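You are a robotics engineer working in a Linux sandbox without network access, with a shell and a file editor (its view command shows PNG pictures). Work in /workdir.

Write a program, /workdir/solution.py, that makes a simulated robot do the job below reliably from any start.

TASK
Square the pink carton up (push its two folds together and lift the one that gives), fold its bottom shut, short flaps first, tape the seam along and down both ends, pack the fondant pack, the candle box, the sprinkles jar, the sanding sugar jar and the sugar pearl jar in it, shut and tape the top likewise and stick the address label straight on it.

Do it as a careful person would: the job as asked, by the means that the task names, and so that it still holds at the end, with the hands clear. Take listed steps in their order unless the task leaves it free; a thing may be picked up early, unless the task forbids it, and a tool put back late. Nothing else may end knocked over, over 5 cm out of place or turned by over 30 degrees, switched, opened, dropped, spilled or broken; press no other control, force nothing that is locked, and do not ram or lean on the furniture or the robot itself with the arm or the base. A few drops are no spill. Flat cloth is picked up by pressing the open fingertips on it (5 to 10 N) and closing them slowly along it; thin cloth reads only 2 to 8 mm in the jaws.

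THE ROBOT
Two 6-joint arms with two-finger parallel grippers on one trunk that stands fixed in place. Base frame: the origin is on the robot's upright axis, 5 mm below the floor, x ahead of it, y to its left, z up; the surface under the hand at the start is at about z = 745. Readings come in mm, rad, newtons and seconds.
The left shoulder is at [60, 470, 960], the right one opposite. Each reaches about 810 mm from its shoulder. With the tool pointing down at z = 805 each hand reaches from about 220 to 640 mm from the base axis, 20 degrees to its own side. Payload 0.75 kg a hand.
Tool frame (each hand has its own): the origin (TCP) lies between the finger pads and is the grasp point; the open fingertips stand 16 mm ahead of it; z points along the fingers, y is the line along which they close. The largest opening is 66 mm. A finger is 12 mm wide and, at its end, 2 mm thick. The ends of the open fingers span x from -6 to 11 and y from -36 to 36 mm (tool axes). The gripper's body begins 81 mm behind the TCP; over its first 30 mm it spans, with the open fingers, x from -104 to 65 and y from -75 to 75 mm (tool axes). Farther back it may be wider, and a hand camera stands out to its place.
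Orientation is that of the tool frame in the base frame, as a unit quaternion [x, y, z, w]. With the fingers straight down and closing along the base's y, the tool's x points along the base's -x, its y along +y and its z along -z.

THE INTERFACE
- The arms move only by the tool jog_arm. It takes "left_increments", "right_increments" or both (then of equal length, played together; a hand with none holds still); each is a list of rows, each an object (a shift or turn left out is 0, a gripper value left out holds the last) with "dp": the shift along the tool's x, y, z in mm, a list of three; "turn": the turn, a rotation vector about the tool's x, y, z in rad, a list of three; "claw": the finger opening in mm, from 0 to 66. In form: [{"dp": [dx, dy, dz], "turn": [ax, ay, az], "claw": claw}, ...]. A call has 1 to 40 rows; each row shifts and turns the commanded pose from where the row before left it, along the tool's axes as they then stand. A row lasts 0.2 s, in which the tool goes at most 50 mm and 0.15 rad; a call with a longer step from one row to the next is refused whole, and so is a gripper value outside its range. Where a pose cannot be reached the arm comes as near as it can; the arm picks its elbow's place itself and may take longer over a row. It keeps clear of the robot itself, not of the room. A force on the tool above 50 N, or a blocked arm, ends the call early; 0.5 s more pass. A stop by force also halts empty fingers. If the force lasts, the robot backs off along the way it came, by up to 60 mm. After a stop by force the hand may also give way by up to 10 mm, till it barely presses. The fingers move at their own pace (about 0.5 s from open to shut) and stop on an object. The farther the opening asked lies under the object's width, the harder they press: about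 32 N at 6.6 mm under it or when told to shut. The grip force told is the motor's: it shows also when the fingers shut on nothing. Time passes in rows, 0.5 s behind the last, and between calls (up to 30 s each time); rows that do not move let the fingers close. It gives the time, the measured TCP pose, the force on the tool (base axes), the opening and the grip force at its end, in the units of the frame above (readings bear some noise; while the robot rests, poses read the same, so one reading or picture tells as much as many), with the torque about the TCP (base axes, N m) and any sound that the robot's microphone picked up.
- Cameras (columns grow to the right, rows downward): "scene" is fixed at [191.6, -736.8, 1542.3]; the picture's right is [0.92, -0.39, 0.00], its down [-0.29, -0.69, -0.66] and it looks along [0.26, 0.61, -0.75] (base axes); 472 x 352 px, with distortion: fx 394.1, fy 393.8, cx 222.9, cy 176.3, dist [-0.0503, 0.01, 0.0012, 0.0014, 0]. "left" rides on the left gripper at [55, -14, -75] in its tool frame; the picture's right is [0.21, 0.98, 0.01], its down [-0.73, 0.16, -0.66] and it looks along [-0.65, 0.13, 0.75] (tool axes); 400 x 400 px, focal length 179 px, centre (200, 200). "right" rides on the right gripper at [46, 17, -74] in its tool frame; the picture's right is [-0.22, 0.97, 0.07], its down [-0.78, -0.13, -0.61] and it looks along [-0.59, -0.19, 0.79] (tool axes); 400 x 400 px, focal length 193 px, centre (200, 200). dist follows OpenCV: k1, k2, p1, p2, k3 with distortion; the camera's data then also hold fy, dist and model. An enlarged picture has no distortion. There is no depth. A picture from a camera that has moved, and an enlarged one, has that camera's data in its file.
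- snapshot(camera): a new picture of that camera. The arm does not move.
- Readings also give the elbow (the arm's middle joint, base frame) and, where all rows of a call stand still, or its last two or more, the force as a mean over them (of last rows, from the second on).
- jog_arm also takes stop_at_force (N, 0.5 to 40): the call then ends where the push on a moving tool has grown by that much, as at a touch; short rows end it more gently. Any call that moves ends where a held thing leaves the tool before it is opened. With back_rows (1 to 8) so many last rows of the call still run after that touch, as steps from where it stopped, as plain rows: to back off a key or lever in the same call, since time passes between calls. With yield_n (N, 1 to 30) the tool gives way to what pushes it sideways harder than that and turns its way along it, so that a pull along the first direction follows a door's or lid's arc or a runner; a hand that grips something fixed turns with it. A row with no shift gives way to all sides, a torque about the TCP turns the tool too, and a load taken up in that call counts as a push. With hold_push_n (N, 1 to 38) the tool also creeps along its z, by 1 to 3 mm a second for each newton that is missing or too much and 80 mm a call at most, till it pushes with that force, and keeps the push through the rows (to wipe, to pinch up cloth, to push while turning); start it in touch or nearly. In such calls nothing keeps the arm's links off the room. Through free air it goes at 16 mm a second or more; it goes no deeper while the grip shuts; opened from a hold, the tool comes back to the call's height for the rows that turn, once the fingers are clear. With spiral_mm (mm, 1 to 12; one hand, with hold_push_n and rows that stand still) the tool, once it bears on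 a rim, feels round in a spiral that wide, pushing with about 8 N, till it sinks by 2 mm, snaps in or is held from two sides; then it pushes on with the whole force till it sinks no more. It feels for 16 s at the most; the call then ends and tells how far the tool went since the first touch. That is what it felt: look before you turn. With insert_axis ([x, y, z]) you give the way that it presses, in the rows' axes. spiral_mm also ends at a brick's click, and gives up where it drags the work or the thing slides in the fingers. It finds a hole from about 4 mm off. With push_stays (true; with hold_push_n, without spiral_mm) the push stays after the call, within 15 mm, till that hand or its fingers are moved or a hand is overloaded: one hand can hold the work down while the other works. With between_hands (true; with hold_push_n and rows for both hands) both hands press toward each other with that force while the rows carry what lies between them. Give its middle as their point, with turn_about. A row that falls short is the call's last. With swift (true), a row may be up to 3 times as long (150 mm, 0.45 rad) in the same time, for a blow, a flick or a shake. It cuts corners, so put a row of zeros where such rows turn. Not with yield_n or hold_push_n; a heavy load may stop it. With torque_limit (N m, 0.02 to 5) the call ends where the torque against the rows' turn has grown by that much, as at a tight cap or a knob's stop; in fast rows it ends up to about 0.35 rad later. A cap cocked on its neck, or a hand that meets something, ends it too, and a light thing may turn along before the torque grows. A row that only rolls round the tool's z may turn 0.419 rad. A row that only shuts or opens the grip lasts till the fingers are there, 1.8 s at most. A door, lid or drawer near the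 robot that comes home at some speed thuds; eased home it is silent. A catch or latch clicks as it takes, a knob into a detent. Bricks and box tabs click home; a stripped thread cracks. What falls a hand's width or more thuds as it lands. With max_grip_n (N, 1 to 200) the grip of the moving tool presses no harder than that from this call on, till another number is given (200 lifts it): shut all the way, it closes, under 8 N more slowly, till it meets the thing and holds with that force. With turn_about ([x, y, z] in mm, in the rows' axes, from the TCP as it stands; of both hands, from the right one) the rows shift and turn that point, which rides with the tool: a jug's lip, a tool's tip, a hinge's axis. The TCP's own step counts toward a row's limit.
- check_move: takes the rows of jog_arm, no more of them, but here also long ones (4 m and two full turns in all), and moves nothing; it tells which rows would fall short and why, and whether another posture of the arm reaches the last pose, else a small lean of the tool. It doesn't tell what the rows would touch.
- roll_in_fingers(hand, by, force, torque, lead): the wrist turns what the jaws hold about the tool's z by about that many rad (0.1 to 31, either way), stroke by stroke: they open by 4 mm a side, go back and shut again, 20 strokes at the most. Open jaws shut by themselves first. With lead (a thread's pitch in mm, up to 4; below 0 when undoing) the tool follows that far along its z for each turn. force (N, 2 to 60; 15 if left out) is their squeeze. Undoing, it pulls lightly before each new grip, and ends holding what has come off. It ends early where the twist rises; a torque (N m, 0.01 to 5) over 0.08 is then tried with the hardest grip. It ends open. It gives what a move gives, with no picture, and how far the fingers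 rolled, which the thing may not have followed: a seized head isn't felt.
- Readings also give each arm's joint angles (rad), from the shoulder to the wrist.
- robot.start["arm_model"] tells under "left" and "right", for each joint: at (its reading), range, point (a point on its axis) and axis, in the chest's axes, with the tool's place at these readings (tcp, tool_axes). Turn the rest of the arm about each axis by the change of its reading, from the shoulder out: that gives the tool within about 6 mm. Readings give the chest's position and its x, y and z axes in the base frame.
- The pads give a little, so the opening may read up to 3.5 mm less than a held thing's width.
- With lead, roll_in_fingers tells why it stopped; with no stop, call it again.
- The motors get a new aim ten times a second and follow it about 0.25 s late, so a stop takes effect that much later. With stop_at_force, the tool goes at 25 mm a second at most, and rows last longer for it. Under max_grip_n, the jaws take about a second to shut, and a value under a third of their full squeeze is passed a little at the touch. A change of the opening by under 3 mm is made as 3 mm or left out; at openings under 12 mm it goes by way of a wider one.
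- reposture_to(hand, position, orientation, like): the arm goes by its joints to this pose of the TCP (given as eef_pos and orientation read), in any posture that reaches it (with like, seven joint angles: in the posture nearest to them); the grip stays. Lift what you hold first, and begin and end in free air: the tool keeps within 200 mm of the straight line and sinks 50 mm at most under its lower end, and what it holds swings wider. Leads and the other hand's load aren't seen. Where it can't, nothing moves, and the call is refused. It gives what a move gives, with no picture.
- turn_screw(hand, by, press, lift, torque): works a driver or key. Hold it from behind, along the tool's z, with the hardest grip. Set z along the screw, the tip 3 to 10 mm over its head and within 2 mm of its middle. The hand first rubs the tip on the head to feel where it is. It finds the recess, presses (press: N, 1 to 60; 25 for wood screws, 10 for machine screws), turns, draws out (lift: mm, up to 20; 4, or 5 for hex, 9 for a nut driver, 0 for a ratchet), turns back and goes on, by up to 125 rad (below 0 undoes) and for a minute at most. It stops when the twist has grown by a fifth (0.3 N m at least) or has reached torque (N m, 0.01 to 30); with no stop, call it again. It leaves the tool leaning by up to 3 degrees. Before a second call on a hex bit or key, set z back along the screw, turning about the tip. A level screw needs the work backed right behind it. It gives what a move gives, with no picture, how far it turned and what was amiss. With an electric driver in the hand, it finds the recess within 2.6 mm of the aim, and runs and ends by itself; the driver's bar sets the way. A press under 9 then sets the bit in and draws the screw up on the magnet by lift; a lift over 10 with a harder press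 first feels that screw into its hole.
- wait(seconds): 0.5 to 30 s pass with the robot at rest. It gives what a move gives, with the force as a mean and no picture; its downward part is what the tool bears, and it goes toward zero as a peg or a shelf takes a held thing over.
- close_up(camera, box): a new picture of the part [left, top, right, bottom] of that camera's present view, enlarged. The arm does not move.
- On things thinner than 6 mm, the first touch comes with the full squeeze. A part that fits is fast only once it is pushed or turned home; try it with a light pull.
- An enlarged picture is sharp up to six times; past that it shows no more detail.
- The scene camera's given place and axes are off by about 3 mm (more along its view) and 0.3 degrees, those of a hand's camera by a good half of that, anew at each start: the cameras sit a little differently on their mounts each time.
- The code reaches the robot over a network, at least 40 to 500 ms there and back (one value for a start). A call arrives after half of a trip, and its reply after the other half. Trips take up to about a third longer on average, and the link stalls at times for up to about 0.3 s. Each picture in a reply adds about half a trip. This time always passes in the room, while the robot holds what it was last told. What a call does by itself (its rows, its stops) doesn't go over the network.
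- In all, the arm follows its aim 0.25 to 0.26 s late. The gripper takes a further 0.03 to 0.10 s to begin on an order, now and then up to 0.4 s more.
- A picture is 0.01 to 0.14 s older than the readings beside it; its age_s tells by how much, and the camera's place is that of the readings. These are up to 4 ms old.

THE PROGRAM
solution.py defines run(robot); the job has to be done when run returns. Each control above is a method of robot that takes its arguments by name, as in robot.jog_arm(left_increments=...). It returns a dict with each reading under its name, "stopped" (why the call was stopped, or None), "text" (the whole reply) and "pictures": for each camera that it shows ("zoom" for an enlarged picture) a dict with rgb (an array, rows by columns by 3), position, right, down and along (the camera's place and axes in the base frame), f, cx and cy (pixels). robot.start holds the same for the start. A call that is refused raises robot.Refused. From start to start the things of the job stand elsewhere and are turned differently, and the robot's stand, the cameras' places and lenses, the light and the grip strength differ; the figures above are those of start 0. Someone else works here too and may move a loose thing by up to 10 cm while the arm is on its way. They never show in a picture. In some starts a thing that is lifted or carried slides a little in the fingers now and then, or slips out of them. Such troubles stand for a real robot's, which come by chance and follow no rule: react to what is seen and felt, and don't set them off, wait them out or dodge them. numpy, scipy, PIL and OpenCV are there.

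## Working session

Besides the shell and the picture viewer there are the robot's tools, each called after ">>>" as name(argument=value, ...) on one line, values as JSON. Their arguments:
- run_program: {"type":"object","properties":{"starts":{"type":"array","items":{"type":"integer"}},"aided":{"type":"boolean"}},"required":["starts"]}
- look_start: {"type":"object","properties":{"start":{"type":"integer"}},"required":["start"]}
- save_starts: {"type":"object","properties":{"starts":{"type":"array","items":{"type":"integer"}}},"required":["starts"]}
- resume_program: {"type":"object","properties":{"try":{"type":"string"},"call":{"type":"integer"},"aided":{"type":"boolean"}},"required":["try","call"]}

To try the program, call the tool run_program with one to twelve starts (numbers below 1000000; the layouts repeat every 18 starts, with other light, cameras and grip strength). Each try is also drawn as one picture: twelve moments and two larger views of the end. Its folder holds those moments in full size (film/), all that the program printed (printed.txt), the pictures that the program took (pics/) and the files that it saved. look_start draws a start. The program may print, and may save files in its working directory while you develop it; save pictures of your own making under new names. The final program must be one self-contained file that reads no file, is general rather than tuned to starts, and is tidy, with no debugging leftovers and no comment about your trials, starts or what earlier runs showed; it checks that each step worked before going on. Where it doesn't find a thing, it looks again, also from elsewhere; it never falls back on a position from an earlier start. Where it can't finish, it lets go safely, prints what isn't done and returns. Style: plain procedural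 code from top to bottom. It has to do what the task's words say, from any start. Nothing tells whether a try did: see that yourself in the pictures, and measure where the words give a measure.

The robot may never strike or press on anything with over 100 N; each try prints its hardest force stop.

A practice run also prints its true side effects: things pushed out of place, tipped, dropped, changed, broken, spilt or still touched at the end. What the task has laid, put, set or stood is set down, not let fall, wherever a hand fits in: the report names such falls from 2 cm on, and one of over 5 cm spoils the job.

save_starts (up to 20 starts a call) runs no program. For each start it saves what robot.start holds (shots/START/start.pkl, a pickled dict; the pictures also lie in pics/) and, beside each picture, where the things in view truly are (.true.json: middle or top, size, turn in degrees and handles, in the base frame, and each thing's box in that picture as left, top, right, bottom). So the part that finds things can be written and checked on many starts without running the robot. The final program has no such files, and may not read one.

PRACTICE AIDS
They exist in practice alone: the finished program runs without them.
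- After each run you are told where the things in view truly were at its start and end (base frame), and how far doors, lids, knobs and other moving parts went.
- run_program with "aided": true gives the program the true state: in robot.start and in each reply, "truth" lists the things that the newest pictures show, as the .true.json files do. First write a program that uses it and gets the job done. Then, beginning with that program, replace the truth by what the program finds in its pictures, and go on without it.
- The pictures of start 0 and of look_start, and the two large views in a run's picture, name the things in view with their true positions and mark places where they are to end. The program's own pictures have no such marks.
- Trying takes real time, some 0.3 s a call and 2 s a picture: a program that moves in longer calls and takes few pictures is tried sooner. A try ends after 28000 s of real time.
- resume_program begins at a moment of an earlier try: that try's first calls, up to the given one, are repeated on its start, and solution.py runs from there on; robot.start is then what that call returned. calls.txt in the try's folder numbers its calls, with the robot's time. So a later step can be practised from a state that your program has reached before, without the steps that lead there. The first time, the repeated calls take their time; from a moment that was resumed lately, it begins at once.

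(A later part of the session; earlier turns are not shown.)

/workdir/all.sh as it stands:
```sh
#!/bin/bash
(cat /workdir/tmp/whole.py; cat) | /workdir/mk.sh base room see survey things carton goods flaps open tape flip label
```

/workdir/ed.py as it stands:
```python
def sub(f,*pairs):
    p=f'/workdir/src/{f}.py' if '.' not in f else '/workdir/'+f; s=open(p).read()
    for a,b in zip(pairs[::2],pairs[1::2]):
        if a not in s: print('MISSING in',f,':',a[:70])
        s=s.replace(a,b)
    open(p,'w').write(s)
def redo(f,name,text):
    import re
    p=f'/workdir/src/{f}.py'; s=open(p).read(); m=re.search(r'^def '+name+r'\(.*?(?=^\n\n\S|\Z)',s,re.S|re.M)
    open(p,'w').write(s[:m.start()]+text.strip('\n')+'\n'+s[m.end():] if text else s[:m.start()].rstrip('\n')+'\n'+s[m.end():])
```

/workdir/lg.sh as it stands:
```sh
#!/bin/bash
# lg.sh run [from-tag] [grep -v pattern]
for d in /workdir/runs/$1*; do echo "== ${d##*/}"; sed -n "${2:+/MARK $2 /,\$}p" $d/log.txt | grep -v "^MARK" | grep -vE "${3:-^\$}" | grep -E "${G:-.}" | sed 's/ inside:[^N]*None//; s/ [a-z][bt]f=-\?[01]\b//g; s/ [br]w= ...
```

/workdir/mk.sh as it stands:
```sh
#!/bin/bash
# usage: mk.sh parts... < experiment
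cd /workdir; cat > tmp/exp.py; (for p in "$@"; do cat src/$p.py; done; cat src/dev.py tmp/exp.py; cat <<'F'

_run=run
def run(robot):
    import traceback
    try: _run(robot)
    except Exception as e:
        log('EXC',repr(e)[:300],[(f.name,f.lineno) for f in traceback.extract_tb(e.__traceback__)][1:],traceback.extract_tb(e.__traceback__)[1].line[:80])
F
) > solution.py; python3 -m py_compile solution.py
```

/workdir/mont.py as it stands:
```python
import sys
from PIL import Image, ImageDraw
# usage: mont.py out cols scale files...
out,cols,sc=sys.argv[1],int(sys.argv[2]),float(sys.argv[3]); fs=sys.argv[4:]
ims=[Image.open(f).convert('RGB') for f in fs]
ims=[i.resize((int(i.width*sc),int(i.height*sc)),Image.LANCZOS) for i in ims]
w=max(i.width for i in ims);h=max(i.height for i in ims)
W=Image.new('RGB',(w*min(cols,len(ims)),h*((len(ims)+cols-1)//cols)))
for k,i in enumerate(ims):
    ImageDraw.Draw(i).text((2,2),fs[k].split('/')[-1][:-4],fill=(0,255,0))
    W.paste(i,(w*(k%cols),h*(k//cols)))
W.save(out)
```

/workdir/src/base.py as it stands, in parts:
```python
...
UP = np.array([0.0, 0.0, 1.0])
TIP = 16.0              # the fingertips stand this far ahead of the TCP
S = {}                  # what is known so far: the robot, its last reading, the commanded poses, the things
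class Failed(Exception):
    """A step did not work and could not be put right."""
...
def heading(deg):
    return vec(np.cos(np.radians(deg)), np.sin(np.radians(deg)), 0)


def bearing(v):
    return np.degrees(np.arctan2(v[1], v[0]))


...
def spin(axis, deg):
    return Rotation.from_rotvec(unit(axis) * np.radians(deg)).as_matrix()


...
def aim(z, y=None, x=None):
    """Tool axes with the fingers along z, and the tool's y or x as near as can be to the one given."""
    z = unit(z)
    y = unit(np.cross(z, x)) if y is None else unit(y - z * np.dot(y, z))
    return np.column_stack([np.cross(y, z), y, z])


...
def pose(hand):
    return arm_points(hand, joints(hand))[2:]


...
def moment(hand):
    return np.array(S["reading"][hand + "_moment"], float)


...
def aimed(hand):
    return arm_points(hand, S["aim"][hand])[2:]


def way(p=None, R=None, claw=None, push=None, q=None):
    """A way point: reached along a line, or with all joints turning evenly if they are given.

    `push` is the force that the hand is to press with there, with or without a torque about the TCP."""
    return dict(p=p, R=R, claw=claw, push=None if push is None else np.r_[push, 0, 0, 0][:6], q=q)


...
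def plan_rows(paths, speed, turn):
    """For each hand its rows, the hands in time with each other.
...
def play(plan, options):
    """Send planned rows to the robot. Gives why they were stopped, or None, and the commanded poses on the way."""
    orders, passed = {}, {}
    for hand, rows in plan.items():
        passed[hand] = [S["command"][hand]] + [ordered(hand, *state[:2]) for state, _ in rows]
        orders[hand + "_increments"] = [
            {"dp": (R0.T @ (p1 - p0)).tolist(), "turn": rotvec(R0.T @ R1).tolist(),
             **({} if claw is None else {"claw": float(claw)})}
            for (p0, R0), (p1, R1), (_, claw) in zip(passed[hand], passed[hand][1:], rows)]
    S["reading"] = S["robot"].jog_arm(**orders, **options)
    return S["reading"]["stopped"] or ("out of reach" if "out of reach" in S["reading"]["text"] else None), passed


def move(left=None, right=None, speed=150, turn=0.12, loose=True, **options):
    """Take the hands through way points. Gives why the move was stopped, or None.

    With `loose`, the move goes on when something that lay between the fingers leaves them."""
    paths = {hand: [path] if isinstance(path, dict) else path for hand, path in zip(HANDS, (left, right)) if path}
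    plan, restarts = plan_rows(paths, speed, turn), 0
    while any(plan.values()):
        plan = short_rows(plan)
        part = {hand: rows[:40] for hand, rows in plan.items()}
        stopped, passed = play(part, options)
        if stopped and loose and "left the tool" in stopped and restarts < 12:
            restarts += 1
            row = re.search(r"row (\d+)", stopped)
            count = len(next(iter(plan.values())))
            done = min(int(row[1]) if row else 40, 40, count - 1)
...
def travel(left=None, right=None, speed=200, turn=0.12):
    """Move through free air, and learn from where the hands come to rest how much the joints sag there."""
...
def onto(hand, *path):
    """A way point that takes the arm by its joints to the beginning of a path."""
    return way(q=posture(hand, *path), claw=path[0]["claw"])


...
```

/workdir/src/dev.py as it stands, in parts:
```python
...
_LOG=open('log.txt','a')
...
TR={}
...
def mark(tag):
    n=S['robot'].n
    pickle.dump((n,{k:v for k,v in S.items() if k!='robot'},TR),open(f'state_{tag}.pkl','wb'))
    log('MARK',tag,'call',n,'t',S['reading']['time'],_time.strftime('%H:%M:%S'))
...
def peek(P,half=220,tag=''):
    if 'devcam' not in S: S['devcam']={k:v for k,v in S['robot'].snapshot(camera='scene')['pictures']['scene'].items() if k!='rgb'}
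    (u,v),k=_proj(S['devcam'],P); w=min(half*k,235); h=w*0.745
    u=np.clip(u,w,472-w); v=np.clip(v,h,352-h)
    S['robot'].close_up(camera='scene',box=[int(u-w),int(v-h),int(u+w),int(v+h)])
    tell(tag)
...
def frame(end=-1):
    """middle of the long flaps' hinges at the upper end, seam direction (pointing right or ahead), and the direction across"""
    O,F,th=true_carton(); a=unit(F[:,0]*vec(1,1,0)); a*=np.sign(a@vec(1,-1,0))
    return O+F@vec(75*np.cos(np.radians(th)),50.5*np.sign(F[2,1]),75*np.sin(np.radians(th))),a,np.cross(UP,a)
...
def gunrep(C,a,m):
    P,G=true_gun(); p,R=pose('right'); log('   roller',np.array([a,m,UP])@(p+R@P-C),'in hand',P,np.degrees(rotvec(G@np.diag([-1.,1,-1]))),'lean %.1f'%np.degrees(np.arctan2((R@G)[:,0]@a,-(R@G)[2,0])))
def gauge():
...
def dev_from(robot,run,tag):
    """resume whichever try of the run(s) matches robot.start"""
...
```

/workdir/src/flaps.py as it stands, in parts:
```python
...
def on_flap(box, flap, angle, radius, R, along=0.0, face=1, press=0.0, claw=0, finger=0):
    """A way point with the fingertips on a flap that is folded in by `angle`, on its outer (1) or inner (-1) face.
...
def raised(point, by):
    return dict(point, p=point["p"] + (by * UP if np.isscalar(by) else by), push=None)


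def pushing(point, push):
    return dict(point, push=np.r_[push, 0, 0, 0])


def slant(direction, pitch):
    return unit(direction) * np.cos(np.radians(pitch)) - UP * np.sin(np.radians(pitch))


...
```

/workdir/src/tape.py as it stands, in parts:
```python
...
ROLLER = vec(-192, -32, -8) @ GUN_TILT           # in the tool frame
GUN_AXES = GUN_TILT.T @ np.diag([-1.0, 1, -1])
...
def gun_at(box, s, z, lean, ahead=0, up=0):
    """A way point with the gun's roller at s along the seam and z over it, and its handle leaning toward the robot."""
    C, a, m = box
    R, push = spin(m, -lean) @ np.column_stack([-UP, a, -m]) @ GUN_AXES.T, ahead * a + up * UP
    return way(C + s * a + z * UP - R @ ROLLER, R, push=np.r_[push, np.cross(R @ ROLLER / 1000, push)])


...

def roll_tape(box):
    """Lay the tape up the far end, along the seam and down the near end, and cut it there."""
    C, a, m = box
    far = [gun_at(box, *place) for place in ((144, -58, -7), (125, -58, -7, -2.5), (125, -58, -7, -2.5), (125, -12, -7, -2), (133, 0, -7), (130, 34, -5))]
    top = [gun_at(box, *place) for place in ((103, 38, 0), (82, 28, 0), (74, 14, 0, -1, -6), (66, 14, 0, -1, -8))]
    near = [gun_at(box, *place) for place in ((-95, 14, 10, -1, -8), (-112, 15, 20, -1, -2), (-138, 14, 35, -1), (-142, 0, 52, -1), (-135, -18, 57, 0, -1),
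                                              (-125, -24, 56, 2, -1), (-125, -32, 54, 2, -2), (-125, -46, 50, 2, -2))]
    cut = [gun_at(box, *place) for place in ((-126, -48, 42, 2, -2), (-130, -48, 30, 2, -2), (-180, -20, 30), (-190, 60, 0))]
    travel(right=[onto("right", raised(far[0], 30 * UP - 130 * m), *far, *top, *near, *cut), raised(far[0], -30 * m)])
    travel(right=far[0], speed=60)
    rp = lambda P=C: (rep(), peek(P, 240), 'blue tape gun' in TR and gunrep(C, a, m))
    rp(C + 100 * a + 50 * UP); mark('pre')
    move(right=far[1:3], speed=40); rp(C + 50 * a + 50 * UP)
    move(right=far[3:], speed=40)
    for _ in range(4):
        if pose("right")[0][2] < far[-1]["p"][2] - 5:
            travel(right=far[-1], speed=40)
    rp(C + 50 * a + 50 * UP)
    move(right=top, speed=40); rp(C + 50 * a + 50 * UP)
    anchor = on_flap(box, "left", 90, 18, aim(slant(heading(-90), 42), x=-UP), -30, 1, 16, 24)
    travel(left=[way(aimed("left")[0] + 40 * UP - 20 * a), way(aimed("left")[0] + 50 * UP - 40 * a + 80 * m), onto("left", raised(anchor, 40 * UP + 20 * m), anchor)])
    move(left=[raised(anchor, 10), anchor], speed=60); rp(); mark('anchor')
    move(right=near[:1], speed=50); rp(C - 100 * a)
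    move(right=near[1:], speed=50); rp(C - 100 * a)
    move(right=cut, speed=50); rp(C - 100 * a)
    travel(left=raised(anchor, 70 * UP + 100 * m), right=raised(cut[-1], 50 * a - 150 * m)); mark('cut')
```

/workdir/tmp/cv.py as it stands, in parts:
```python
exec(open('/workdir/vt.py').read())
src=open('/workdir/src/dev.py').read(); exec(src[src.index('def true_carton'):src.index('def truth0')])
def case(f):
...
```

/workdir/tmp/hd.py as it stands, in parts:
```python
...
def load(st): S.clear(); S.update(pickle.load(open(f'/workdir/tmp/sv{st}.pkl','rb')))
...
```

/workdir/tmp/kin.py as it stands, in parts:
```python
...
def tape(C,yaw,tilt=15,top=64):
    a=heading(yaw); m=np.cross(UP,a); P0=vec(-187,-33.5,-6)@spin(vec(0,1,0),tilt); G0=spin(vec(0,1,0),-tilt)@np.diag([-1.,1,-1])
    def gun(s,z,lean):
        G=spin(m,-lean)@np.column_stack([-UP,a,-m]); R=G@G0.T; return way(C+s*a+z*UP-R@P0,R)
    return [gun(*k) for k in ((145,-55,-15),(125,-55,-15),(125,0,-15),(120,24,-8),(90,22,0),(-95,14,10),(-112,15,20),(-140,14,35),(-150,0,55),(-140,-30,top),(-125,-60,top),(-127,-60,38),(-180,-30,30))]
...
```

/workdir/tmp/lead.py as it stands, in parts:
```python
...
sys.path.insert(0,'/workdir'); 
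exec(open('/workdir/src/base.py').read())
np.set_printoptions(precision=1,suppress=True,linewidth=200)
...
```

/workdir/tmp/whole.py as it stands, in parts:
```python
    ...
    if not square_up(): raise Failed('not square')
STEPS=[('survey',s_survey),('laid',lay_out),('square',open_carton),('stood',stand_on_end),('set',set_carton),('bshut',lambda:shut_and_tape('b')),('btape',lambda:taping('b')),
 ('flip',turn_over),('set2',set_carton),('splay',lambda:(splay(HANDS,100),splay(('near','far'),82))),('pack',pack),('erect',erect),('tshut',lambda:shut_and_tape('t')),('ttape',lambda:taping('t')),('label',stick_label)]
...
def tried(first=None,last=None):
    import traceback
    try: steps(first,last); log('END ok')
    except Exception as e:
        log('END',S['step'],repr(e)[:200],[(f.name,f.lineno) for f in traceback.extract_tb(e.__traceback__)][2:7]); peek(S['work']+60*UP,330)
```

```bash
cd /workdir && python3 - <<'E'
import cv2
im=cv2.imread('runs/098_start6/film.png'); print(im.shape); h,w=im.shape[:2]
cv2.imwrite('tmp/a.png',cv2.resize(im[int(h*0.58):],None,fx=1100/w,fy=1100/w,interpolation=cv2.INTER_AREA))
E
```

```text
(1000, 1280, 3)
```

View /workdir/tmp/a.png

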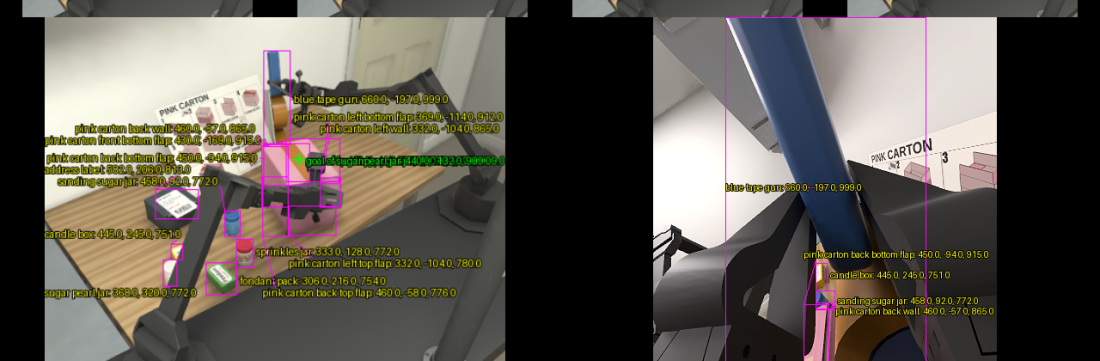

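```bash
cd /workdir && python3 - <<'E'
from ed import *
sub('src/dev.py',""",'lean %.1f'%np.degrees(np.arctan2((R@G)[:,0]@a,-(R@G)[2,0])))""",""",'lean %.1f'%np.degrees(np.arctan2((R@G)[:,0]@a,-(R@G)[2,0])),'skew %.1f cant %.1f'%(np.degrees((R@G)[:,2]@a),np.degrees((R@G)[2,2])))""")
E
./all.sh <<'E'
def run(robot):
    dev_from(robot,'096_start','pre')
    C,a,m=frame(); C=C+S['gauge']; box=C,a,m
    stop=way()
    def rp(t):
        peek(C+50*a+50*UP,240); C1,a1,m1=frame(); _LOG.write(t+' Mz %.2f'%(pose('right')[1][:,2]@moment('right'))); gunrep(C1,a1,m1)
    heard=lambda:'rip' in S['reading']['text'].replace('grip','')
    def g(s,off,yaw,f=0):
        Q=spin(UP,yaw); return gun_at((C+125*a+off*m-125*Q@a,Q@a,Q@m),s,-25,-10,-f)
    for tests in ([(0,3),(0,6),(0,10)],[(6,0),(12,0),(18,0)],[(0,-4),(0,-8)],[(-8,0),(-16,0)]):
        travel(right=g(144,*tests[0]),speed=60)
        for off,yaw in tests:
            move(right=[g(125,off,yaw,2.5)]*2,left=[pushing(stop,1.5*a)]*2,speed=25); h=heard(); rp(str((off,yaw)))
            if h: break
        for s in (135,142,149,158):
            move(right=g(s,off,yaw),speed=40); t=S['reading']['text']
            if h: rp(str(s))
            if 'snap' in t or not h: break
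E
```

```text
(no output)
```

>>> resume_program(try="096_start6", call=175, aided=true)

```text
start 6: the program ran to its end; ended at 346 s after 34 calls; force stops 0; side effects: order carton left is still touched; order gun is still touched; picture: runs/099_start6/film.png
truly, at the start (base frame, mm): pink carton middle [432.0, -75.0, 740.0], turned -91.0 degrees; fondant pack middle [306.0, 216.0, 754.0], turned 5.0 degrees; pink carton inside top [387.0, -74.0, 817.0], turned -91.0 degrees; candle box middle [445.0, 245.0, 751.0], turned 86.0 degrees; sprinkles jar middle [333.0, 128.0, 772.0], turned -109.0 degrees; sanding sugar jar middle [458.0, 92.0, 772.0], turned 113.0 degrees; sugar pearl jar middle [368.0, 320.0, 772.0], turned 46.0 degrees; address label middle [582.0, 206.0, 813.0], turned -80.0 degrees; pink carton left bottom flap middle [348.0, -38.0, 747.0], turned to 0.0 degrees (shut 90.0, open 0.0); pink carton front bottom flap middle [343.0, -73.0, 740.0], turned to 0.0 degrees (shut 90.0, open 0.0); pink carton back bottom flap middle [339.0, -223.0, 749.0], turned to 0.0 degrees (shut 90.0, open 0.0); pink carton left wall middle [433.0, -40.0, 747.0], turned to 2.0 degrees (shut 90.0, open 0.0); pink carton back wall middle [428.0, -225.0, 749.0], turned to 178.0 degrees (shut 90.0, open 0.0); pink carton left top flap middle [518.0, -42.0, 747.0], turned to 0.0 degrees (shut 90.0, open 0.0); pink carton front top flap middle [521.0, -78.0, 740.0], turned to 0.0 degrees (shut 90.0, open 0.0); label feeder middle [608.0, 210.0, 776.0], turned -80.0 degrees
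truly, at the end (base frame, mm): pink carton middle [416.0, -213.0, 865.0], turned -17.0 degrees; fondant pack middle [306.0, 216.0, 754.0], turned 5.0 degrees; pink carton inside top [439.0, -140.0, 909.0], turned -17.0 degrees; candle box middle [445.0, 245.0, 751.0], turned 86.0 degrees; sprinkles jar middle [333.0, 128.0, 772.0], turned -109.0 degrees; sanding sugar jar middle [458.0, 92.0, 772.0], turned 113.0 degrees; sugar pearl jar middle [368.0, 320.0, 772.0], turned 46.0 degrees; address label middle [582.0, 206.0, 813.0], turned -80.0 degrees; pink carton left wall middle [333.0, -107.0, 865.0], turned to 89.5 degrees (shut 90.0, open 0.0); pink carton left bottom flap middle [369.0, -118.0, 912.0], turned to 89.9 degrees (shut 90.0, open 0.0); blue tape gun middle [635.0, -205.0, 1015.0], turned 165.0 degrees; pink carton left top flap middle [333.0, -107.0, 780.0], turned to -0.0 degrees (shut 90.0, open 0.0); pink carton back bottom flap middle [451.0, -103.0, 915.0], turned to 90.2 degrees (shut 90.0, open 0.0); pink carton front bottom flap middle [428.0, -176.0, 915.0], turned to 90.2 degrees (shut 90.0, open 0.0); pink carton back wall middle [463.0, -66.0, 865.0], turned to 90.5 degrees (shut 90.0, open 0.0); pink carton back top flap middle [462.0, -67.0, 776.0], turned to 0.6 degrees (shut 90.0, open 0.0)
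truly, parts that move: pink carton left bottom flap turns from 90 (shut) to 0 (open) degrees: 0 at the start, 0 to 90 on the way, 89.9 at the end; pink carton front bottom flap turns from 90 (shut) to 0 (open) degrees: 0 at the start, 0 to 90.3 on the way, 90.2 at the end; pink carton back bottom flap turns from 90 (shut) to 0 (open) degrees: 0 at the start, 0 to 90.3 on the way, 90.2 at the end; pink carton left wall turns from 90 (shut) to 0 (open) degrees: 2 at the start, 2 to 89.6 on the way, 89.5 at the end; pink carton back wall turns from 90 (shut) to 0 (open) degrees: 178 at the start, 90.4 to 178 on the way, 90.5 at the end; pink carton left top flap turns from 90 (shut) to 0 (open) degrees: 0 at the start, 0 to 0 on the way, -0 at the end; pink carton front top flap turns from 90 (shut) to 0 (open) degrees: 0 at the start, 0 to 0 on the way, 0 at the end; pink carton back top flap turns from 90 (shut) to 0 (open) degrees: 0.6 at the start, 0.6 to 0.6 on the way, 0.6 at the end
```

```bash
cd /workdir && W=170 ./lg.sh 099 '' TRUE | sed 's/in hand.*lean/lean/'
```

```text
== 099_start6
(0, 3) Mz -0.56 roller [128.5 -3.1 -36.2] lean -10.5 skew 2.5 cant 0.5
 [179] heard: rip
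(0, 6) Mz -0.51 roller [127.1 -6.6 -25.7] lean -10.0 skew 7.4 cant -0.0
135 Mz 0.03 roller [136 -7.4 -29.3] lean -8.8 skew 5.1 cant 0.5
142 Mz -0.04 roller [144.1 -3.8 -30.1] lean -8.2 skew 3.0 cant 0.7
149 Mz -0.02 roller [150.4 -5.4 -29.8] lean -8.4 skew 6.1 cant 0.3
158 Mz -0.04 roller [158.9 -3.6 -30.3] lean -8.8 skew 5.0 cant 0.3
[190] restate right [1 -58 2 24 7 -15] [1 -55 -6 21 9 -10]
(6, 0) Mz -0.59 roller [128.4 1.6 -36.3] lean -9.6 skew -0.2 cant -0.1
(12, 0) Mz -0.53 roller [126.9 7.9 -27 ] lean -9.1 skew -0.9 cant -0.3
(18, 0) Mz -0.54 roller [126.8 9.7 -24.4] lean -9.6 skew -2.8 cant -0.1
(0, -4) Mz -0.53 roller [127.9 -2.7 -33.2] lean -9.4 skew -2.5 cant 0.3
(0, -8) Mz -0.52 roller [129.9 -1.9 -32.5] lean -9.1 skew -7.8 cant 0.7
(-8, 0) Mz -0.55 roller [127.4 -4.7 -35.6] lean -9.4 skew 1.2 cant 0.3
(-16, 0) Mz -0.61 roller [126.7 -5.9 -36.6] lean -9.4 skew 3.2 cant 0.3
```

```bash
cd /workdir && grep TRUE runs/099_start6/log.txt | sed 's/.*carton://' | tr '\n' ' ' | sed 's/t90//g; s/  */ /g'; ./all.sh <<'E'
def run(robot):
    dev_from(robot,'096_start','pre')
    C,a,m=frame(); C=C+S['gauge']; box=C,a,m
    R=aim(slant(a,30),x=-UP); stop=way(C-116*a-30*UP-TIP*R[:,2],R,66)
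    move(left=[way(aimed('left')[0]-30*a),raised(stop,-30*a)]); travel(left=way()); move(left=stop,speed=40)
    def rp(t):
        peek(C+50*a+50*UP,240); C1,a1,m1=frame(); _LOG.write(t+' Mz %.2f cy %.1f'%(pose('right')[1][:,2]@moment('right'),bearing(a1)-bearing(a))); gunrep(C1,a1,m1)
    heard=lambda:'rip' in S['reading']['text'].replace('grip','')
    def g(s,off,yaw,f=0,z=-25):
        Q=spin(UP,yaw); return gun_at((C+125*a+off*m-125*Q@a,Q@a,Q@m),s,z,-10,-f)
    for off,yaw in ((0,0),(10,0),(20,0),(-10,0),(-18,0),(0,-5),(14,-5),(14,10),(14,5),(4,10),(4,5),(-8,10),(-8,5)):
        travel(right=g(140,off,yaw,z=-35),speed=60)
        move(right=[g(125,off,yaw,2.5,-35)]*2+[g(125,off,yaw,2.5,-10)],left=[pushing(stop,1.5*a)]*2,speed=40); h=heard(); rp(str((off,yaw)))
        if h: break
        move(right=g(140,off,yaw),left=stop)
E
```

```text
[ 413 -209 865] y-15 [ 415 -208 865] y-14 [ 421 -209 865] y-14 [ 421 -209 865] y-14 [ 421 -209 865] y-14 [ 421 -209 865] y-14 [ 416 -210 866] y-14 [ 417 -209 865] y-14 [ 419 -207 865] y-13 [ 415 -205 865] y-16 [ 414 -205 865] y-17 [ 413 -209 865] y-16 [ 410 -212 865] y-17 
```

>>> resume_program(try="096_start6", call=175, aided=true)

```text
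start 6: the program ran to its end; ended at 338 s after 19 calls; force stops 0; side effects: order carton left is still touched; order gun is still touched; picture: runs/100_start6/film.png
truly, at the start (base frame, mm): pink carton middle [432.0, -75.0, 740.0], turned -91.0 degrees; fondant pack middle [306.0, 216.0, 754.0], turned 5.0 degrees; pink carton inside top [387.0, -74.0, 817.0], turned -91.0 degrees; candle box middle [445.0, 245.0, 751.0], turned 86.0 degrees; sprinkles jar middle [333.0, 128.0, 772.0], turned -109.0 degrees; sanding sugar jar middle [458.0, 92.0, 772.0], turned 113.0 degrees; sugar pearl jar middle [368.0, 320.0, 772.0], turned 46.0 degrees; address label middle [582.0, 206.0, 813.0], turned -80.0 degrees; pink carton left bottom flap middle [348.0, -38.0, 747.0], turned to 0.0 degrees (shut 90.0, open 0.0); pink carton front bottom flap middle [343.0, -73.0, 740.0], turned to 0.0 degrees (shut 90.0, open 0.0); pink carton back bottom flap middle [339.0, -223.0, 749.0], turned to 0.0 degrees (shut 90.0, open 0.0); pink carton left wall middle [433.0, -40.0, 747.0], turned to 2.0 degrees (shut 90.0, open 0.0); pink carton back wall middle [428.0, -225.0, 749.0], turned to 178.0 degrees (shut 90.0, open 0.0); pink carton left top flap middle [518.0, -42.0, 747.0], turned to 0.0 degrees (shut 90.0, open 0.0); pink carton front top flap middle [521.0, -78.0, 740.0], turned to 0.0 degrees (shut 90.0, open 0.0); label feeder middle [608.0, 210.0, 776.0], turned -80.0 degrees
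truly, at the end (base frame, mm): pink carton middle [412.0, -209.0, 865.0], turned -15.0 degrees; fondant pack middle [306.0, 216.0, 754.0], turned 5.0 degrees; pink carton inside top [432.0, -135.0, 909.0], turned -15.0 degrees; candle box middle [445.0, 245.0, 751.0], turned 86.0 degrees; sprinkles jar middle [333.0, 128.0, 772.0], turned -109.0 degrees; sanding sugar jar middle [458.0, 92.0, 772.0], turned 113.0 degrees; sugar pearl jar middle [368.0, 320.0, 772.0], turned 46.0 degrees; address label middle [582.0, 206.0, 813.0], turned -80.0 degrees; pink carton left wall middle [325.0, -106.0, 865.0], turned to 89.6 degrees (shut 90.0, open 0.0); pink carton left bottom flap middle [361.0, -117.0, 912.0], turned to 90.0 degrees (shut 90.0, open 0.0); blue tape gun middle [624.0, -191.0, 1028.0], turned 165.0 degrees; pink carton left top flap middle [325.0, -106.0, 780.0], turned to -0.0 degrees (shut 90.0, open 0.0); pink carton back bottom flap middle [443.0, -98.0, 915.0], turned to 90.3 degrees (shut 90.0, open 0.0); pink carton front bottom flap middle [422.0, -173.0, 915.0], turned to 90.3 degrees (shut 90.0, open 0.0); pink carton back wall middle [453.0, -61.0, 865.0], turned to 90.4 degrees (shut 90.0, open 0.0); pink carton back top flap middle [453.0, -62.0, 776.0], turned to 0.6 degrees (shut 90.0, open 0.0)
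truly, parts that move: pink carton left bottom flap turns from 90 (shut) to 0 (open) degrees: 0 at the start, 0 to 90 on the way, 90 at the end; pink carton front bottom flap turns from 90 (shut) to 0 (open) degrees: 0 at the start, 0 to 90.3 on the way, 90.3 at the end; pink carton back bottom flap turns from 90 (shut) to 0 (open) degrees: 0 at the start, 0 to 90.3 on the way, 90.3 at the end; pink carton left wall turns from 90 (shut) to 0 (open) degrees: 2 at the start, 2 to 89.6 on the way, 89.6 at the end; pink carton back wall turns from 90 (shut) to 0 (open) degrees: 178 at the start, 90.4 to 178 on the way, 90.4 at the end; pink carton left top flap turns from 90 (shut) to 0 (open) degrees: 0 at the start, 0 to 0 on the way, -0 at the end; pink carton front top flap turns from 90 (shut) to 0 (open) degrees: 0 at the start, 0 to 0.6 on the way, 0.6 at the end; pink carton back top flap turns from 90 (shut) to 0 (open) degrees: 0.6 at the start, 0.6 to 0.6 on the way, 0.6 at the end
```

```bash
cd /workdir && W=190 ./lg.sh 100 '' 'TRUE|restate' | sed 's/in hand.*lean/lean/'
```

```text
== 100_start6
(0, 0) Mz -0.61 cy 0.2 roller [128 1.9 -18.6] lean -10.2 skew 0.6 cant 0.0
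(10, 0) Mz -0.53 cy 0.1 roller [127 12.5 -21.6] lean -10.2 skew 0.8 cant 0.0
(20, 0) Mz -0.62 cy 0.4 roller [127.7 22.9 -23.6] lean -9.4 skew -1.4 cant 0.3
 [193] heard: rip
(-10, 0) Mz -0.51 cy 0.0 roller [128 -3.1 -17.2] lean -8.9 skew -1.4 cant 0.2
```

```bash
cd /workdir && python3 mont.py tmp/a.png 3 0.9 runs/043_start6/p01{35,37,39,41,49}.png runs/094_start6/p0165.png runs/042_start6/p01{39,41,49}.png
```

```text
(no output)
```

View /workdir/tmp/a.png

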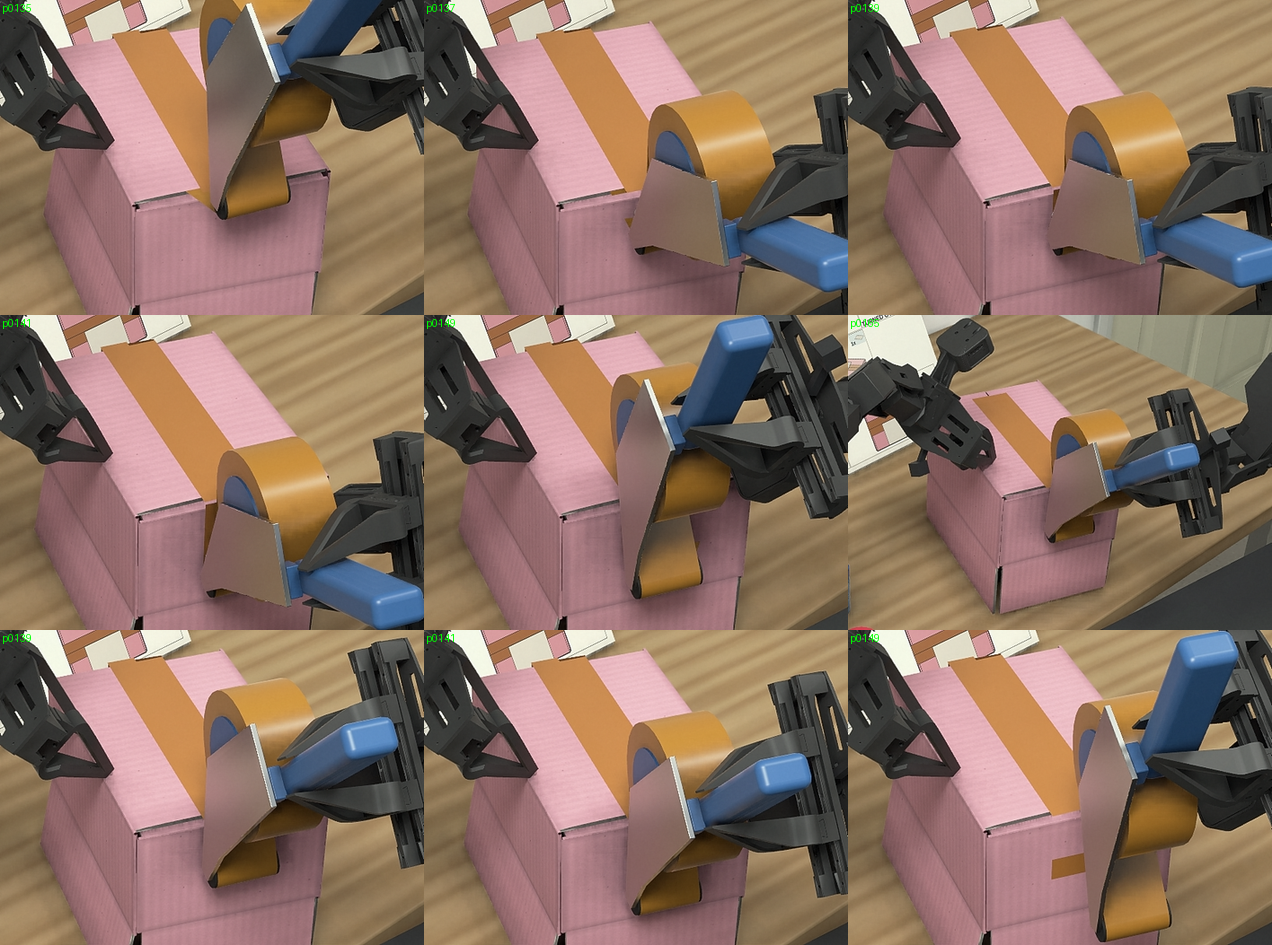

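```bash
cd /workdir && python3 - <<'E'
import pickle
f=open('/workdir/runs/094_start6/rec.pkl','rb')
while True:
    r=pickle.load(f)
    if r[0]==162: print({k:v for k,v in r[3].items() if not k.startswith(('left','right','chest')) and k!='text'}); break
from ed import *
sub('src/base.py','''    S["reading"] = S["robot"].jog_arm(**orders, **options)
''','''    S["reading"] = S["robot"].jog_arm(**orders, **options)
    S["heard"] += "".join(re.findall(r"heard:.*", S["reading"]["text"]))
''','''    plan, restarts = plan_rows(paths, speed, turn), 0
''','''    plan, restarts, S["heard"] = plan_rows(paths, speed, turn), 0, ""
''')
redo('src/tape.py','gun_at','''def gun_at(box, s, z, lean, ahead=0, up=0, slew=1):
    """A way point with the gun's roller at s along the seam and z over it, and its handle leaning toward the robot.

    On a stiff wall only one end of the roller bears, so there the gun is slewed to bring that end in line with the seam."""
    C, a, m = box
    slew *= np.clip((abs(s) - 113) / 12, 0, 1)
    R = spin(UP, -5 * slew * np.sign(s)) @ spin(m, -lean) @ np.column_stack([-UP, a, -m]) @ GUN_AXES.T
    push = ahead * a + up * UP
    return way(C + s * a + 14 * slew * m + z * UP - R @ ROLLER, R, push=np.r_[push, np.cross(R @ ROLLER / 1000, push)])
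''')
redo('src/tape.py','roll_tape','''def tape_wall(box, places):
    """Roll the gun along an end wall till the tape is heard to run off."""
    for slew in (1, 1.5, -1):
        move(right=[gun_at(box, *place, slew=slew) for place in places], speed=40)
        rp(box)
        if "rip" in S["heard"]:
            return
        move(right=gun_at(box, places[0][0], *places[-1][1:3], slew=slew), speed=40)
    raise Failed("the tape did not stick to the carton's end")


def roll_tape(box):
    """Lay the tape up the far end, along the seam and down the near end, and cut it there."""
    C, a, m = box
    far = ((144, -52, -7), (125, -52, -7, -2.5), (125, -52, -7, -2.5), (125, -26, -7, -2.5))
    near = ((-137, -18, 57, 0, -1), (-125, -24, 56, 2, -1), (-125, -32, 54, 2, -2), (-125, -46, 51, 2, -2))
    up, top, over, cut = [[gun_at(box, *place) for place in places] for places in (
        (far[0], (125, -8, -7, -2), (133, 2, -7), (130, 34, -5)),
        ((103, 38, 0), (82, 28, 0), (74, 14, 0, -1, -6), (66, 14, 0, -1, -8)),
        ((-95, 14, 10, -1, -8), (-112, 15, 20, -1, -2), (-138, 14, 35, -1), (-142, 0, 52, -1)),
        (near[-1], (-126, -48, 42, 2, -2), (-130, -48, 30, 2, -2), (-180, -20, 30), (-190, 60, 0)))]
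    travel(right=[onto("right", raised(up[0], 30 * UP - 140 * m), *up, *top, *over, *cut), raised(up[0], -30 * m)])
    travel(right=up[0], speed=60)
    rp(box); mark('pre')
    tape_wall(box, far)
    move(right=up[1:], speed=40)
    for _ in range(4):
        if pose("right")[0][2] < up[-1]["p"][2] - 5:
            travel(right=up[-1], speed=40)
    rp(box)
    move(right=top, speed=40); rp(box)
    anchor, p = on_flap(box, "left", 90, 18, aim(slant(heading(-90), 42), x=-UP), -30, 1, 16, 24), aimed("left")[0]
    travel(left=[way(), way(p + 40 * UP - 10 * a), way(p + 50 * UP - 40 * a + 80 * m), onto("left", raised(anchor, 40 * UP + 20 * m), anchor)])
    move(left=[raised(anchor, 10), anchor], speed=60); mark('anchor')
    move(right=over, speed=50); rp(box)
    tape_wall(box, near)
    move(right=cut[1:], speed=50); rp(box)
    travel(left=[way(), raised(anchor, 30), raised(anchor, 70 * UP + 100 * m)], right=[way(), way(), raised(cut[-1], 50 * a - 150 * m)]); mark('cut')
''')
open('src/dev.py','a').write('''def rp(box):
    C,a,m=box; Mz=pose('right')[1][:,2]@moment('right'); peek(C,240)
    if 'blue tape gun' in TR and 'gauge' in S: C1,a1,m1=frame(); _LOG.write('Mz %.2f moved %s'%(Mz,(np.array([a,m])@(C1+S['gauge']-C)).round())); gunrep(C1,a1,m1)
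''')
sub('tmp/whole.py',"('laid',lay_out),","")
E
./all.sh <<'E'
def run(robot):
    dev_from(robot,'093_start','bshut'); tried('btape','set2')
E
grep MARK runs/093_start6/log.txt
```

```text
{'stopped': None, 'time': 288.4, 'heard': 'rip, rip, rip', 'truth': [{'name': 'pink carton', 'centre': [411.0, -240.0, 865.0], 'size': [220.0, 101.0, 4.0], 'yaw': -13.0, 'tilt': 90, 'foot_top_z': [814.0, 915.0], 'n': 162}, {'name': 'fondant pack', 'centre': [306.0, 216.0, 754.0], 'size': [75.0, 45.0, 31.0], 'yaw': 5.0, 'tilt': 0, 'foot_top_z': [738.0, 769.0], 'n': 162}, {'name': 'pink carton inside', 'top': [428.0, -165.0, 909.0], 'size': [208.0, 138.0], 'yaw': -13.0, 'n': 162}, {'name': 'candle box', 'centre': [445.0, 245.0, 751.0], 'size': [82.0, 43.0, 25.0], 'yaw': 86.0, 'tilt': 0, 'foot_top_z': [738.0, 764.0], 'n': 162}, {'name': 'sprinkles jar', 'centre': [333.0, 128.0, 772.0], 'size': [44.0, 44.0, 67.0], 'yaw': -109.0, 'tilt': 0, 'foot_top_z': [738.0, 805.0], 'n': 162}, {'name': 'sanding sugar jar', 'centre': [458.0, 92.0, 772.0], 'size': [44.0, 44.0, 67.0], 'yaw': 113.0, 'tilt': 0, 'foot_top_z': [738.0, 805.0], 'n': 162}, {'name': 'sugar pearl jar', 'centre': [368.0, 320.0, 772.0], 'size': [44.0, 44.0, 67.0], 'yaw': 46.0, 'tilt': 0, 'foot_top_z': [738.0, 805.0], 'n': 162}, {'name': 'address label', 'centre': [582.0, 206.0, 813.0], 'size': [76.0, 114.0, 0.0], 'yaw': -80.0, 'tilt': 0, 'foot_top_z': [813.0, 814.0], 'n': 162}, {'name': 'pink carton back bottom flap', 'centre': [437.0, -128.0, 915.0], 'handles': [[466.0, -165.0, 915.0]], 'moves': 'turns', 'axis': [0.98, -0.22, 0.0], 'pivot': [446.0, -91.0, 915.0], 'now': 90.3, 'shut_open': [90.0, 0.0], 'n': 162}, {'name': 'pink carton back wall', 'centre': [446.0, -91.0, 865.0], 'moves': 'turns', 'axis': [0.0, 0.0, 1.0], 'pivot':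 [553.0, -117.0, 865.0], 'now': 90.4, 'shut_open': [90.0, 0.0], 'n': 162}, {'name': 'blue tape gun', 'centre': [364.0, -153.0, 1077.0], 'size': [307.0, 125.0, 58.0], 'yaw': -15.0, 'tilt': 90, 'foot_top_z': [915.0, 1239.0], 'handles': [[332.0, -145.0, 1166.0]], 'n': 162}, {'name': 'pink carton left bottom flap', 'centre': [356.0, -149.0, 911.0], 'handles': [[391.0, -133.0, 911.0]], 'moves': 'turns', 'axis': [0.23, 0.97, 0.0], 'pivot': [319.0, -140.0, 911.0], 'now': 90.0, 'shut_open': [90.0, 0.0], 'n': 162}, {'name': 'pink carton front bottom flap', 'centre': [419.0, -203.0, 915.0], 'handles': [[391.0, -166.0, 915.0]], 'moves': 'turns', 'axis': [-0.98, 0.22, 0.0], 'pivot': [411.0, -240.0, 915.0], 'now': 90.3, 'shut_open': [90.0, 0.0], 'n': 162}, {'name': 'pink carton left wall', 'centre': [319.0, -140.0, 865.0], 'moves': 'turns', 'axis': [0.0, 0.0, 1.0], 'pivot': [338.0, -68.0, 865.0], 'now': 89.6, 'shut_open': [90.0, 0.0], 'n': 162}, {'name': 'pink carton back top flap', 'centre': [446.0, -90.0, 776.0], 'handles': [[446.0, -90.0, 746.0]], 'moves': 'turns', 'axis': [-0.98, 0.22, 0.0], 'pivot': [446.0, -91.0, 814.0], 'now': -0.2, 'shut_open': [90.0, 0.0], 'n': 162}, {'name': 'pink carton left top flap', 'centre': [319.0, -141.0, 780.0], 'handles': [[319.0, -141.0, 750.0]], 'moves': 'turns', 'axis': [-0.23, -0.97, 0.0], 'pivot': [319.0, -140.0, 818.0], 'now': -0.0, 'shut_open': [90.0, 0.0], 'n': 162}], 'pics': {}}
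MARK far call 111 t 194.0 16:10:31
MARK fork call 119 t 207.5 16:10:48
MARK right call 123 t 217.9 16:10:59
MARK out call 125 t 220.6 16:11:02
MARK bhold call 133 t 239.4 16:11:22
MARK bshut call 133 t 239.4 16:11:22
MARK pre call 147 t 263.0 16:11:51
MARK anchor call 152 t 276.0 16:12:07
MARK cut call 159 t 296.7 16:12:32
MARK btaped call 164 t 312.4 16:12:45
MARK btape call 164 t 312.4 16:12:45Traceback (most recent call last):
  File "<stdin>", line 13, in <module>
  File "/workdir/ed.py", line 9, in redo
    p=f'/workdir/src/{f}.py'; s=open(p).read(); m=re.search(r'^def '+name+r'\(.*?(?=^\n\n\S|\Z)',s,re.S|re.M)
                                ~~~~^^^
FileNotFoundError: [Errno 2] No such file or directory: '/workdir/src/src/tape.py.py'
```

```bash
cd /workdir && cat ed.py; grep -n 'heard' src/base.py; python3 - <<'E'
from ed import *
sub('src/base.py','''"".join(re.findall(r"heard:.*", S["reading"]["text"]))''','''S["reading"].get("heard") or ""''')
redo('tape','gun_at','''def gun_at(box, s, z, lean, ahead=0, up=0, slew=1):
    """A way point with the gun's roller at s along the seam and z over it, and its handle leaning toward the robot.

    On a stiff wall only one end of the roller bears, so there the gun is slewed to bring that end in line with the seam."""
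    C, a, m = box
    slew *= np.clip((abs(s) - 113) / 12, 0, 1)
    R = spin(UP, -5 * slew * np.sign(s)) @ spin(m, -lean) @ np.column_stack([-UP, a, -m]) @ GUN_AXES.T
    push = ahead * a + up * UP
    return way(C + s * a + 14 * slew * m + z * UP - R @ ROLLER, R, push=np.r_[push, np.cross(R @ ROLLER / 1000, push)])
''')
redo('tape','roll_tape','''def tape_wall(box, places):
    """Roll the gun along an end wall till the tape is heard to run off."""
    for slew in (1, 1.5, -1):
        move(right=[gun_at(box, *place, slew=slew) for place in places], speed=40)
        rp(box)
        if "rip" in S["heard"]:
            return
        move(right=gun_at(box, places[0][0], *places[-1][1:3], slew=slew), speed=40)
    raise Failed("the tape did not stick to the carton's end")


def roll_tape(box):
    """Lay the tape up the far end, along the seam and down the near end, and cut it there."""
    C, a, m = box
    far = ((144, -52, -7), (125, -52, -7, -2.5), (125, -52, -7, -2.5), (125, -26, -7, -2.5))
    near = ((-137, -18, 57, 0, -1), (-125, -24, 56, 2, -1), (-125, -32, 54, 2, -2), (-125, -46, 51, 2, -2))
    up, top, over, cut = [[gun_at(box, *place) for place in places] for places in (
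        (far[0], (125, -8, -7, -2), (133, 2, -7), (130, 34, -5)),
        ((103, 38, 0), (82, 28, 0), (74, 14, 0, -1, -6), (66, 14, 0, -1, -8)),
        ((-95, 14, 10, -1, -8), (-112, 15, 20, -1, -2), (-138, 14, 35, -1), (-142, 0, 52, -1)),
        (near[-1], (-126, -48, 42, 2, -2), (-130, -48, 30, 2, -2), (-180, -20, 30), (-190, 60, 0)))]
    travel(right=[onto("right", raised(up[0], 30 * UP - 140 * m), *up, *top, *over, *cut), raised(up[0], -30 * m)])
    travel(right=up[0], speed=60)
    rp(box); mark('pre')
    tape_wall(box, far)
    move(right=up[1:], speed=40)
    for _ in range(4):
        if pose("right")[0][2] < up[-1]["p"][2] - 5:
            travel(right=up[-1], speed=40)
    rp(box)
    move(right=top, speed=40); rp(box)
    anchor, p = on_flap(box, "left", 90, 18, aim(slant(heading(-90), 42), x=-UP), -30, 1, 16, 24), aimed("left")[0]
    travel(left=[way(), way(p + 40 * UP - 10 * a), way(p + 50 * UP - 40 * a + 80 * m), onto("left", raised(anchor, 40 * UP + 20 * m), anchor)])
    move(left=[raised(anchor, 10), anchor], speed=60); mark('anchor')
    move(right=over, speed=50); rp(box)
    tape_wall(box, near)
    move(right=cut[1:], speed=50); rp(box)
    travel(left=[way(), raised(anchor, 30), raised(anchor, 70 * UP + 100 * m)], right=[way(), way(), raised(cut[-1], 50 * a - 150 * m)]); mark('cut')
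''')
open('src/dev.py','a').write('''def rp(box):
    C,a,m=box; Mz=pose('right')[1][:,2]@moment('right'); peek(C,240)
    if 'blue tape gun' in TR and 'gauge' in S: C1,a1,m1=frame(); _LOG.write('Mz %.2f moved %s'%(Mz,(np.array([a,m])@(C1+S['gauge']-C)).round())); gunrep(C1,a1,m1)
''')
s=open('tmp/whole.py').read().replace("('laid',lay_out),",""); open('tmp/whole.py','w').write(s)
E
./all.sh <<'E'
def run(robot):
    dev_from(robot,'093_start','bshut'); tried('btape','set2')
E
```

```text
def sub(f,*pairs):
    p=f'/workdir/src/{f}.py' if '.' not in f else '/workdir/'+f; s=open(p).read()
    for a,b in zip(pairs[::2],pairs[1::2]):
        if a not in s: print('MISSING in',f,':',a[:70])
        s=s.replace(a,b)
    open(p,'w').write(s)
def redo(f,name,text):
    import re
    p=f'/workdir/src/{f}.py'; s=open(p).read(); m=re.search(r'^def '+name+r'\(.*?(?=^\n\n\S|\Z)',s,re.S|re.M)
    open(p,'w').write(s[:m.start()]+text.strip('\n')+'\n'+s[m.end():] if text else s[:m.start()].rstrip('\n')+'\n'+s[m.end():])
262:    S["heard"] += "".join(re.findall(r"heard:.*", S["reading"]["text"]))
271:    plan, restarts, S["heard"] = plan_rows(paths, speed, turn), 0, ""
```

>>> resume_program(try="093_start6", call=133, aided=true)

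```text
start 6: the program ran to its end; ended at 278 s after 24 calls; force stops 0; side effects: order carton back bottom is still touched; order carton front bottom is still touched; order gun is still touched; picture: runs/101_start6/film.png
truly, at the start (base frame, mm): pink carton middle [432.0, -75.0, 740.0], turned -91.0 degrees; fondant pack middle [306.0, 216.0, 754.0], turned 5.0 degrees; pink carton inside top [387.0, -74.0, 817.0], turned -91.0 degrees; candle box middle [445.0, 245.0, 751.0], turned 86.0 degrees; sprinkles jar middle [333.0, 128.0, 772.0], turned -109.0 degrees; sanding sugar jar middle [458.0, 92.0, 772.0], turned 113.0 degrees; sugar pearl jar middle [368.0, 320.0, 772.0], turned 46.0 degrees; address label middle [582.0, 206.0, 813.0], turned -80.0 degrees; pink carton left bottom flap middle [348.0, -38.0, 747.0], turned to 0.0 degrees (shut 90.0, open 0.0); pink carton front bottom flap middle [343.0, -73.0, 740.0], turned to 0.0 degrees (shut 90.0, open 0.0); pink carton back bottom flap middle [339.0, -223.0, 749.0], turned to 0.0 degrees (shut 90.0, open 0.0); pink carton left wall middle [433.0, -40.0, 747.0], turned to 2.0 degrees (shut 90.0, open 0.0); pink carton back wall middle [428.0, -225.0, 749.0], turned to 178.0 degrees (shut 90.0, open 0.0); pink carton left top flap middle [518.0, -42.0, 747.0], turned to 0.0 degrees (shut 90.0, open 0.0); pink carton front top flap middle [521.0, -78.0, 740.0], turned to 0.0 degrees (shut 90.0, open 0.0); label feeder middle [608.0, 210.0, 776.0], turned -80.0 degrees
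truly, at the end (base frame, mm): pink carton middle [411.0, -240.0, 865.0], turned -13.0 degrees; fondant pack middle [306.0, 216.0, 754.0], turned 5.0 degrees; pink carton inside top [427.0, -165.0, 909.0], turned -13.0 degrees; candle box middle [445.0, 245.0, 751.0], turned 86.0 degrees; sprinkles jar middle [333.0, 128.0, 772.0], turned -109.0 degrees; sanding sugar jar middle [458.0, 92.0, 772.0], turned 113.0 degrees; sugar pearl jar middle [368.0, 320.0, 772.0], turned 46.0 degrees; address label middle [582.0, 206.0, 813.0], turned -80.0 degrees; pink carton back bottom flap middle [437.0, -128.0, 915.0], turned to 90.3 degrees (shut 90.0, open 0.0); pink carton front bottom flap middle [419.0, -203.0, 915.0], turned to 90.3 degrees (shut 90.0, open 0.0); pink carton right bottom flap middle [500.0, -181.0, 911.0], turned to 90.1 degrees (shut 90.0, open 0.0); pink carton left bottom flap middle [356.0, -149.0, 911.0], turned to 90.0 degrees (shut 90.0, open 0.0); blue tape gun middle [640.0, -221.0, 1019.0], turned 155.0 degrees; pink carton back wall middle [445.0, -90.0, 865.0], turned to 90.4 degrees (shut 90.0, open 0.0); pink carton right wall middle [537.0, -190.0, 865.0], turned to 89.6 degrees (shut 90.0, open 0.0); pink carton left wall middle [319.0, -141.0, 865.0], turned to 89.6 degrees (shut 90.0, open 0.0)
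truly, parts that move: pink carton left bottom flap turns from 90 (shut) to 0 (open) degrees: 0 at the start, 0 to 90 on the way, 90 at the end; pink carton front bottom flap turns from 90 (shut) to 0 (open) degrees: 0 at the start, 0 to 90.3 on the way, 90.3 at the end; pink carton back bottom flap turns from 90 (shut) to 0 (open) degrees: 0 at the start, 0 to 90.3 on the way, 90.3 at the end; pink carton left wall turns from 90 (shut) to 0 (open) degrees: 2 at the start, 2 to 89.6 on the way, 89.6 at the end; pink carton back wall turns from 90 (shut) to 0 (open) degrees: 178 at the start, 90.4 to 178 on the way, 90.4 at the end; pink carton left top flap turns from 90 (shut) to 0 (open) degrees: 0 at the start, 0 to 0 on the way, -0 at the end; pink carton front top flap turns from 90 (shut) to 0 (open) degrees: 0 at the start, 0 to 1.4 on the way, 1.4 at the end; pink carton back top flap turns from 90 (shut) to 0 (open) degrees: -0.2 at the start, -0.2 to -0.2 on the way, -0.2 at the end
```

```bash
cd /workdir && W=190 ./lg.sh 101 '' 'TRUE|restate' | sed 's/in hand.*lean/lean/'; ls runs/101_start6/p0*.png | xargs -n1 basename | tr '\n' ' '
```

```text
== 101_start6
[137] carton [424 -164 -13 90 90 90 90 90] err [-0.1 1.1 -0 ] 90 in 0.96 out 0.01 [23 87 43]
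swing 81.96993128069968 [-50 100 -45]
[141] seen gun [513 -490 30] err [-1.4 0.1 0.2] sc 0.51 [0.2 0.1] [181 81]
[143] gun | r p[552 -467 762] e[1 0 0] F[7 0 6] w21.8
Mz -0.08 moved [0 -1] roller [144.1 11.5 -53 ] lean -8.2 skew -2.6 cant 0.1
Mz -0.69 moved [-1 -1] roller [128.5 16 -33.2] lean -7.1 skew -4.7 cant -0.3
Mz -0.28 moved [-1 -1] roller [128.5 31.4 -31.6] lean -6.5 skew -7.6 cant -1.2
Mz -0.36 moved [-2 -1] roller [127.9 -4.2 -34.6] lean -6.8 skew 5.0 cant -1.7
END btape Failed("the tape did not stick to the carton's end") [('<lambda>', 1766), ('taping', 1762), ('roll_tape', 1517), ('tape_wall', 1501)]
pre=147 
p0135.png p0136.png p0137.png p0140.png p0141.png p0147.png p0149.png p0152.png p0155.png p0157.png 
```

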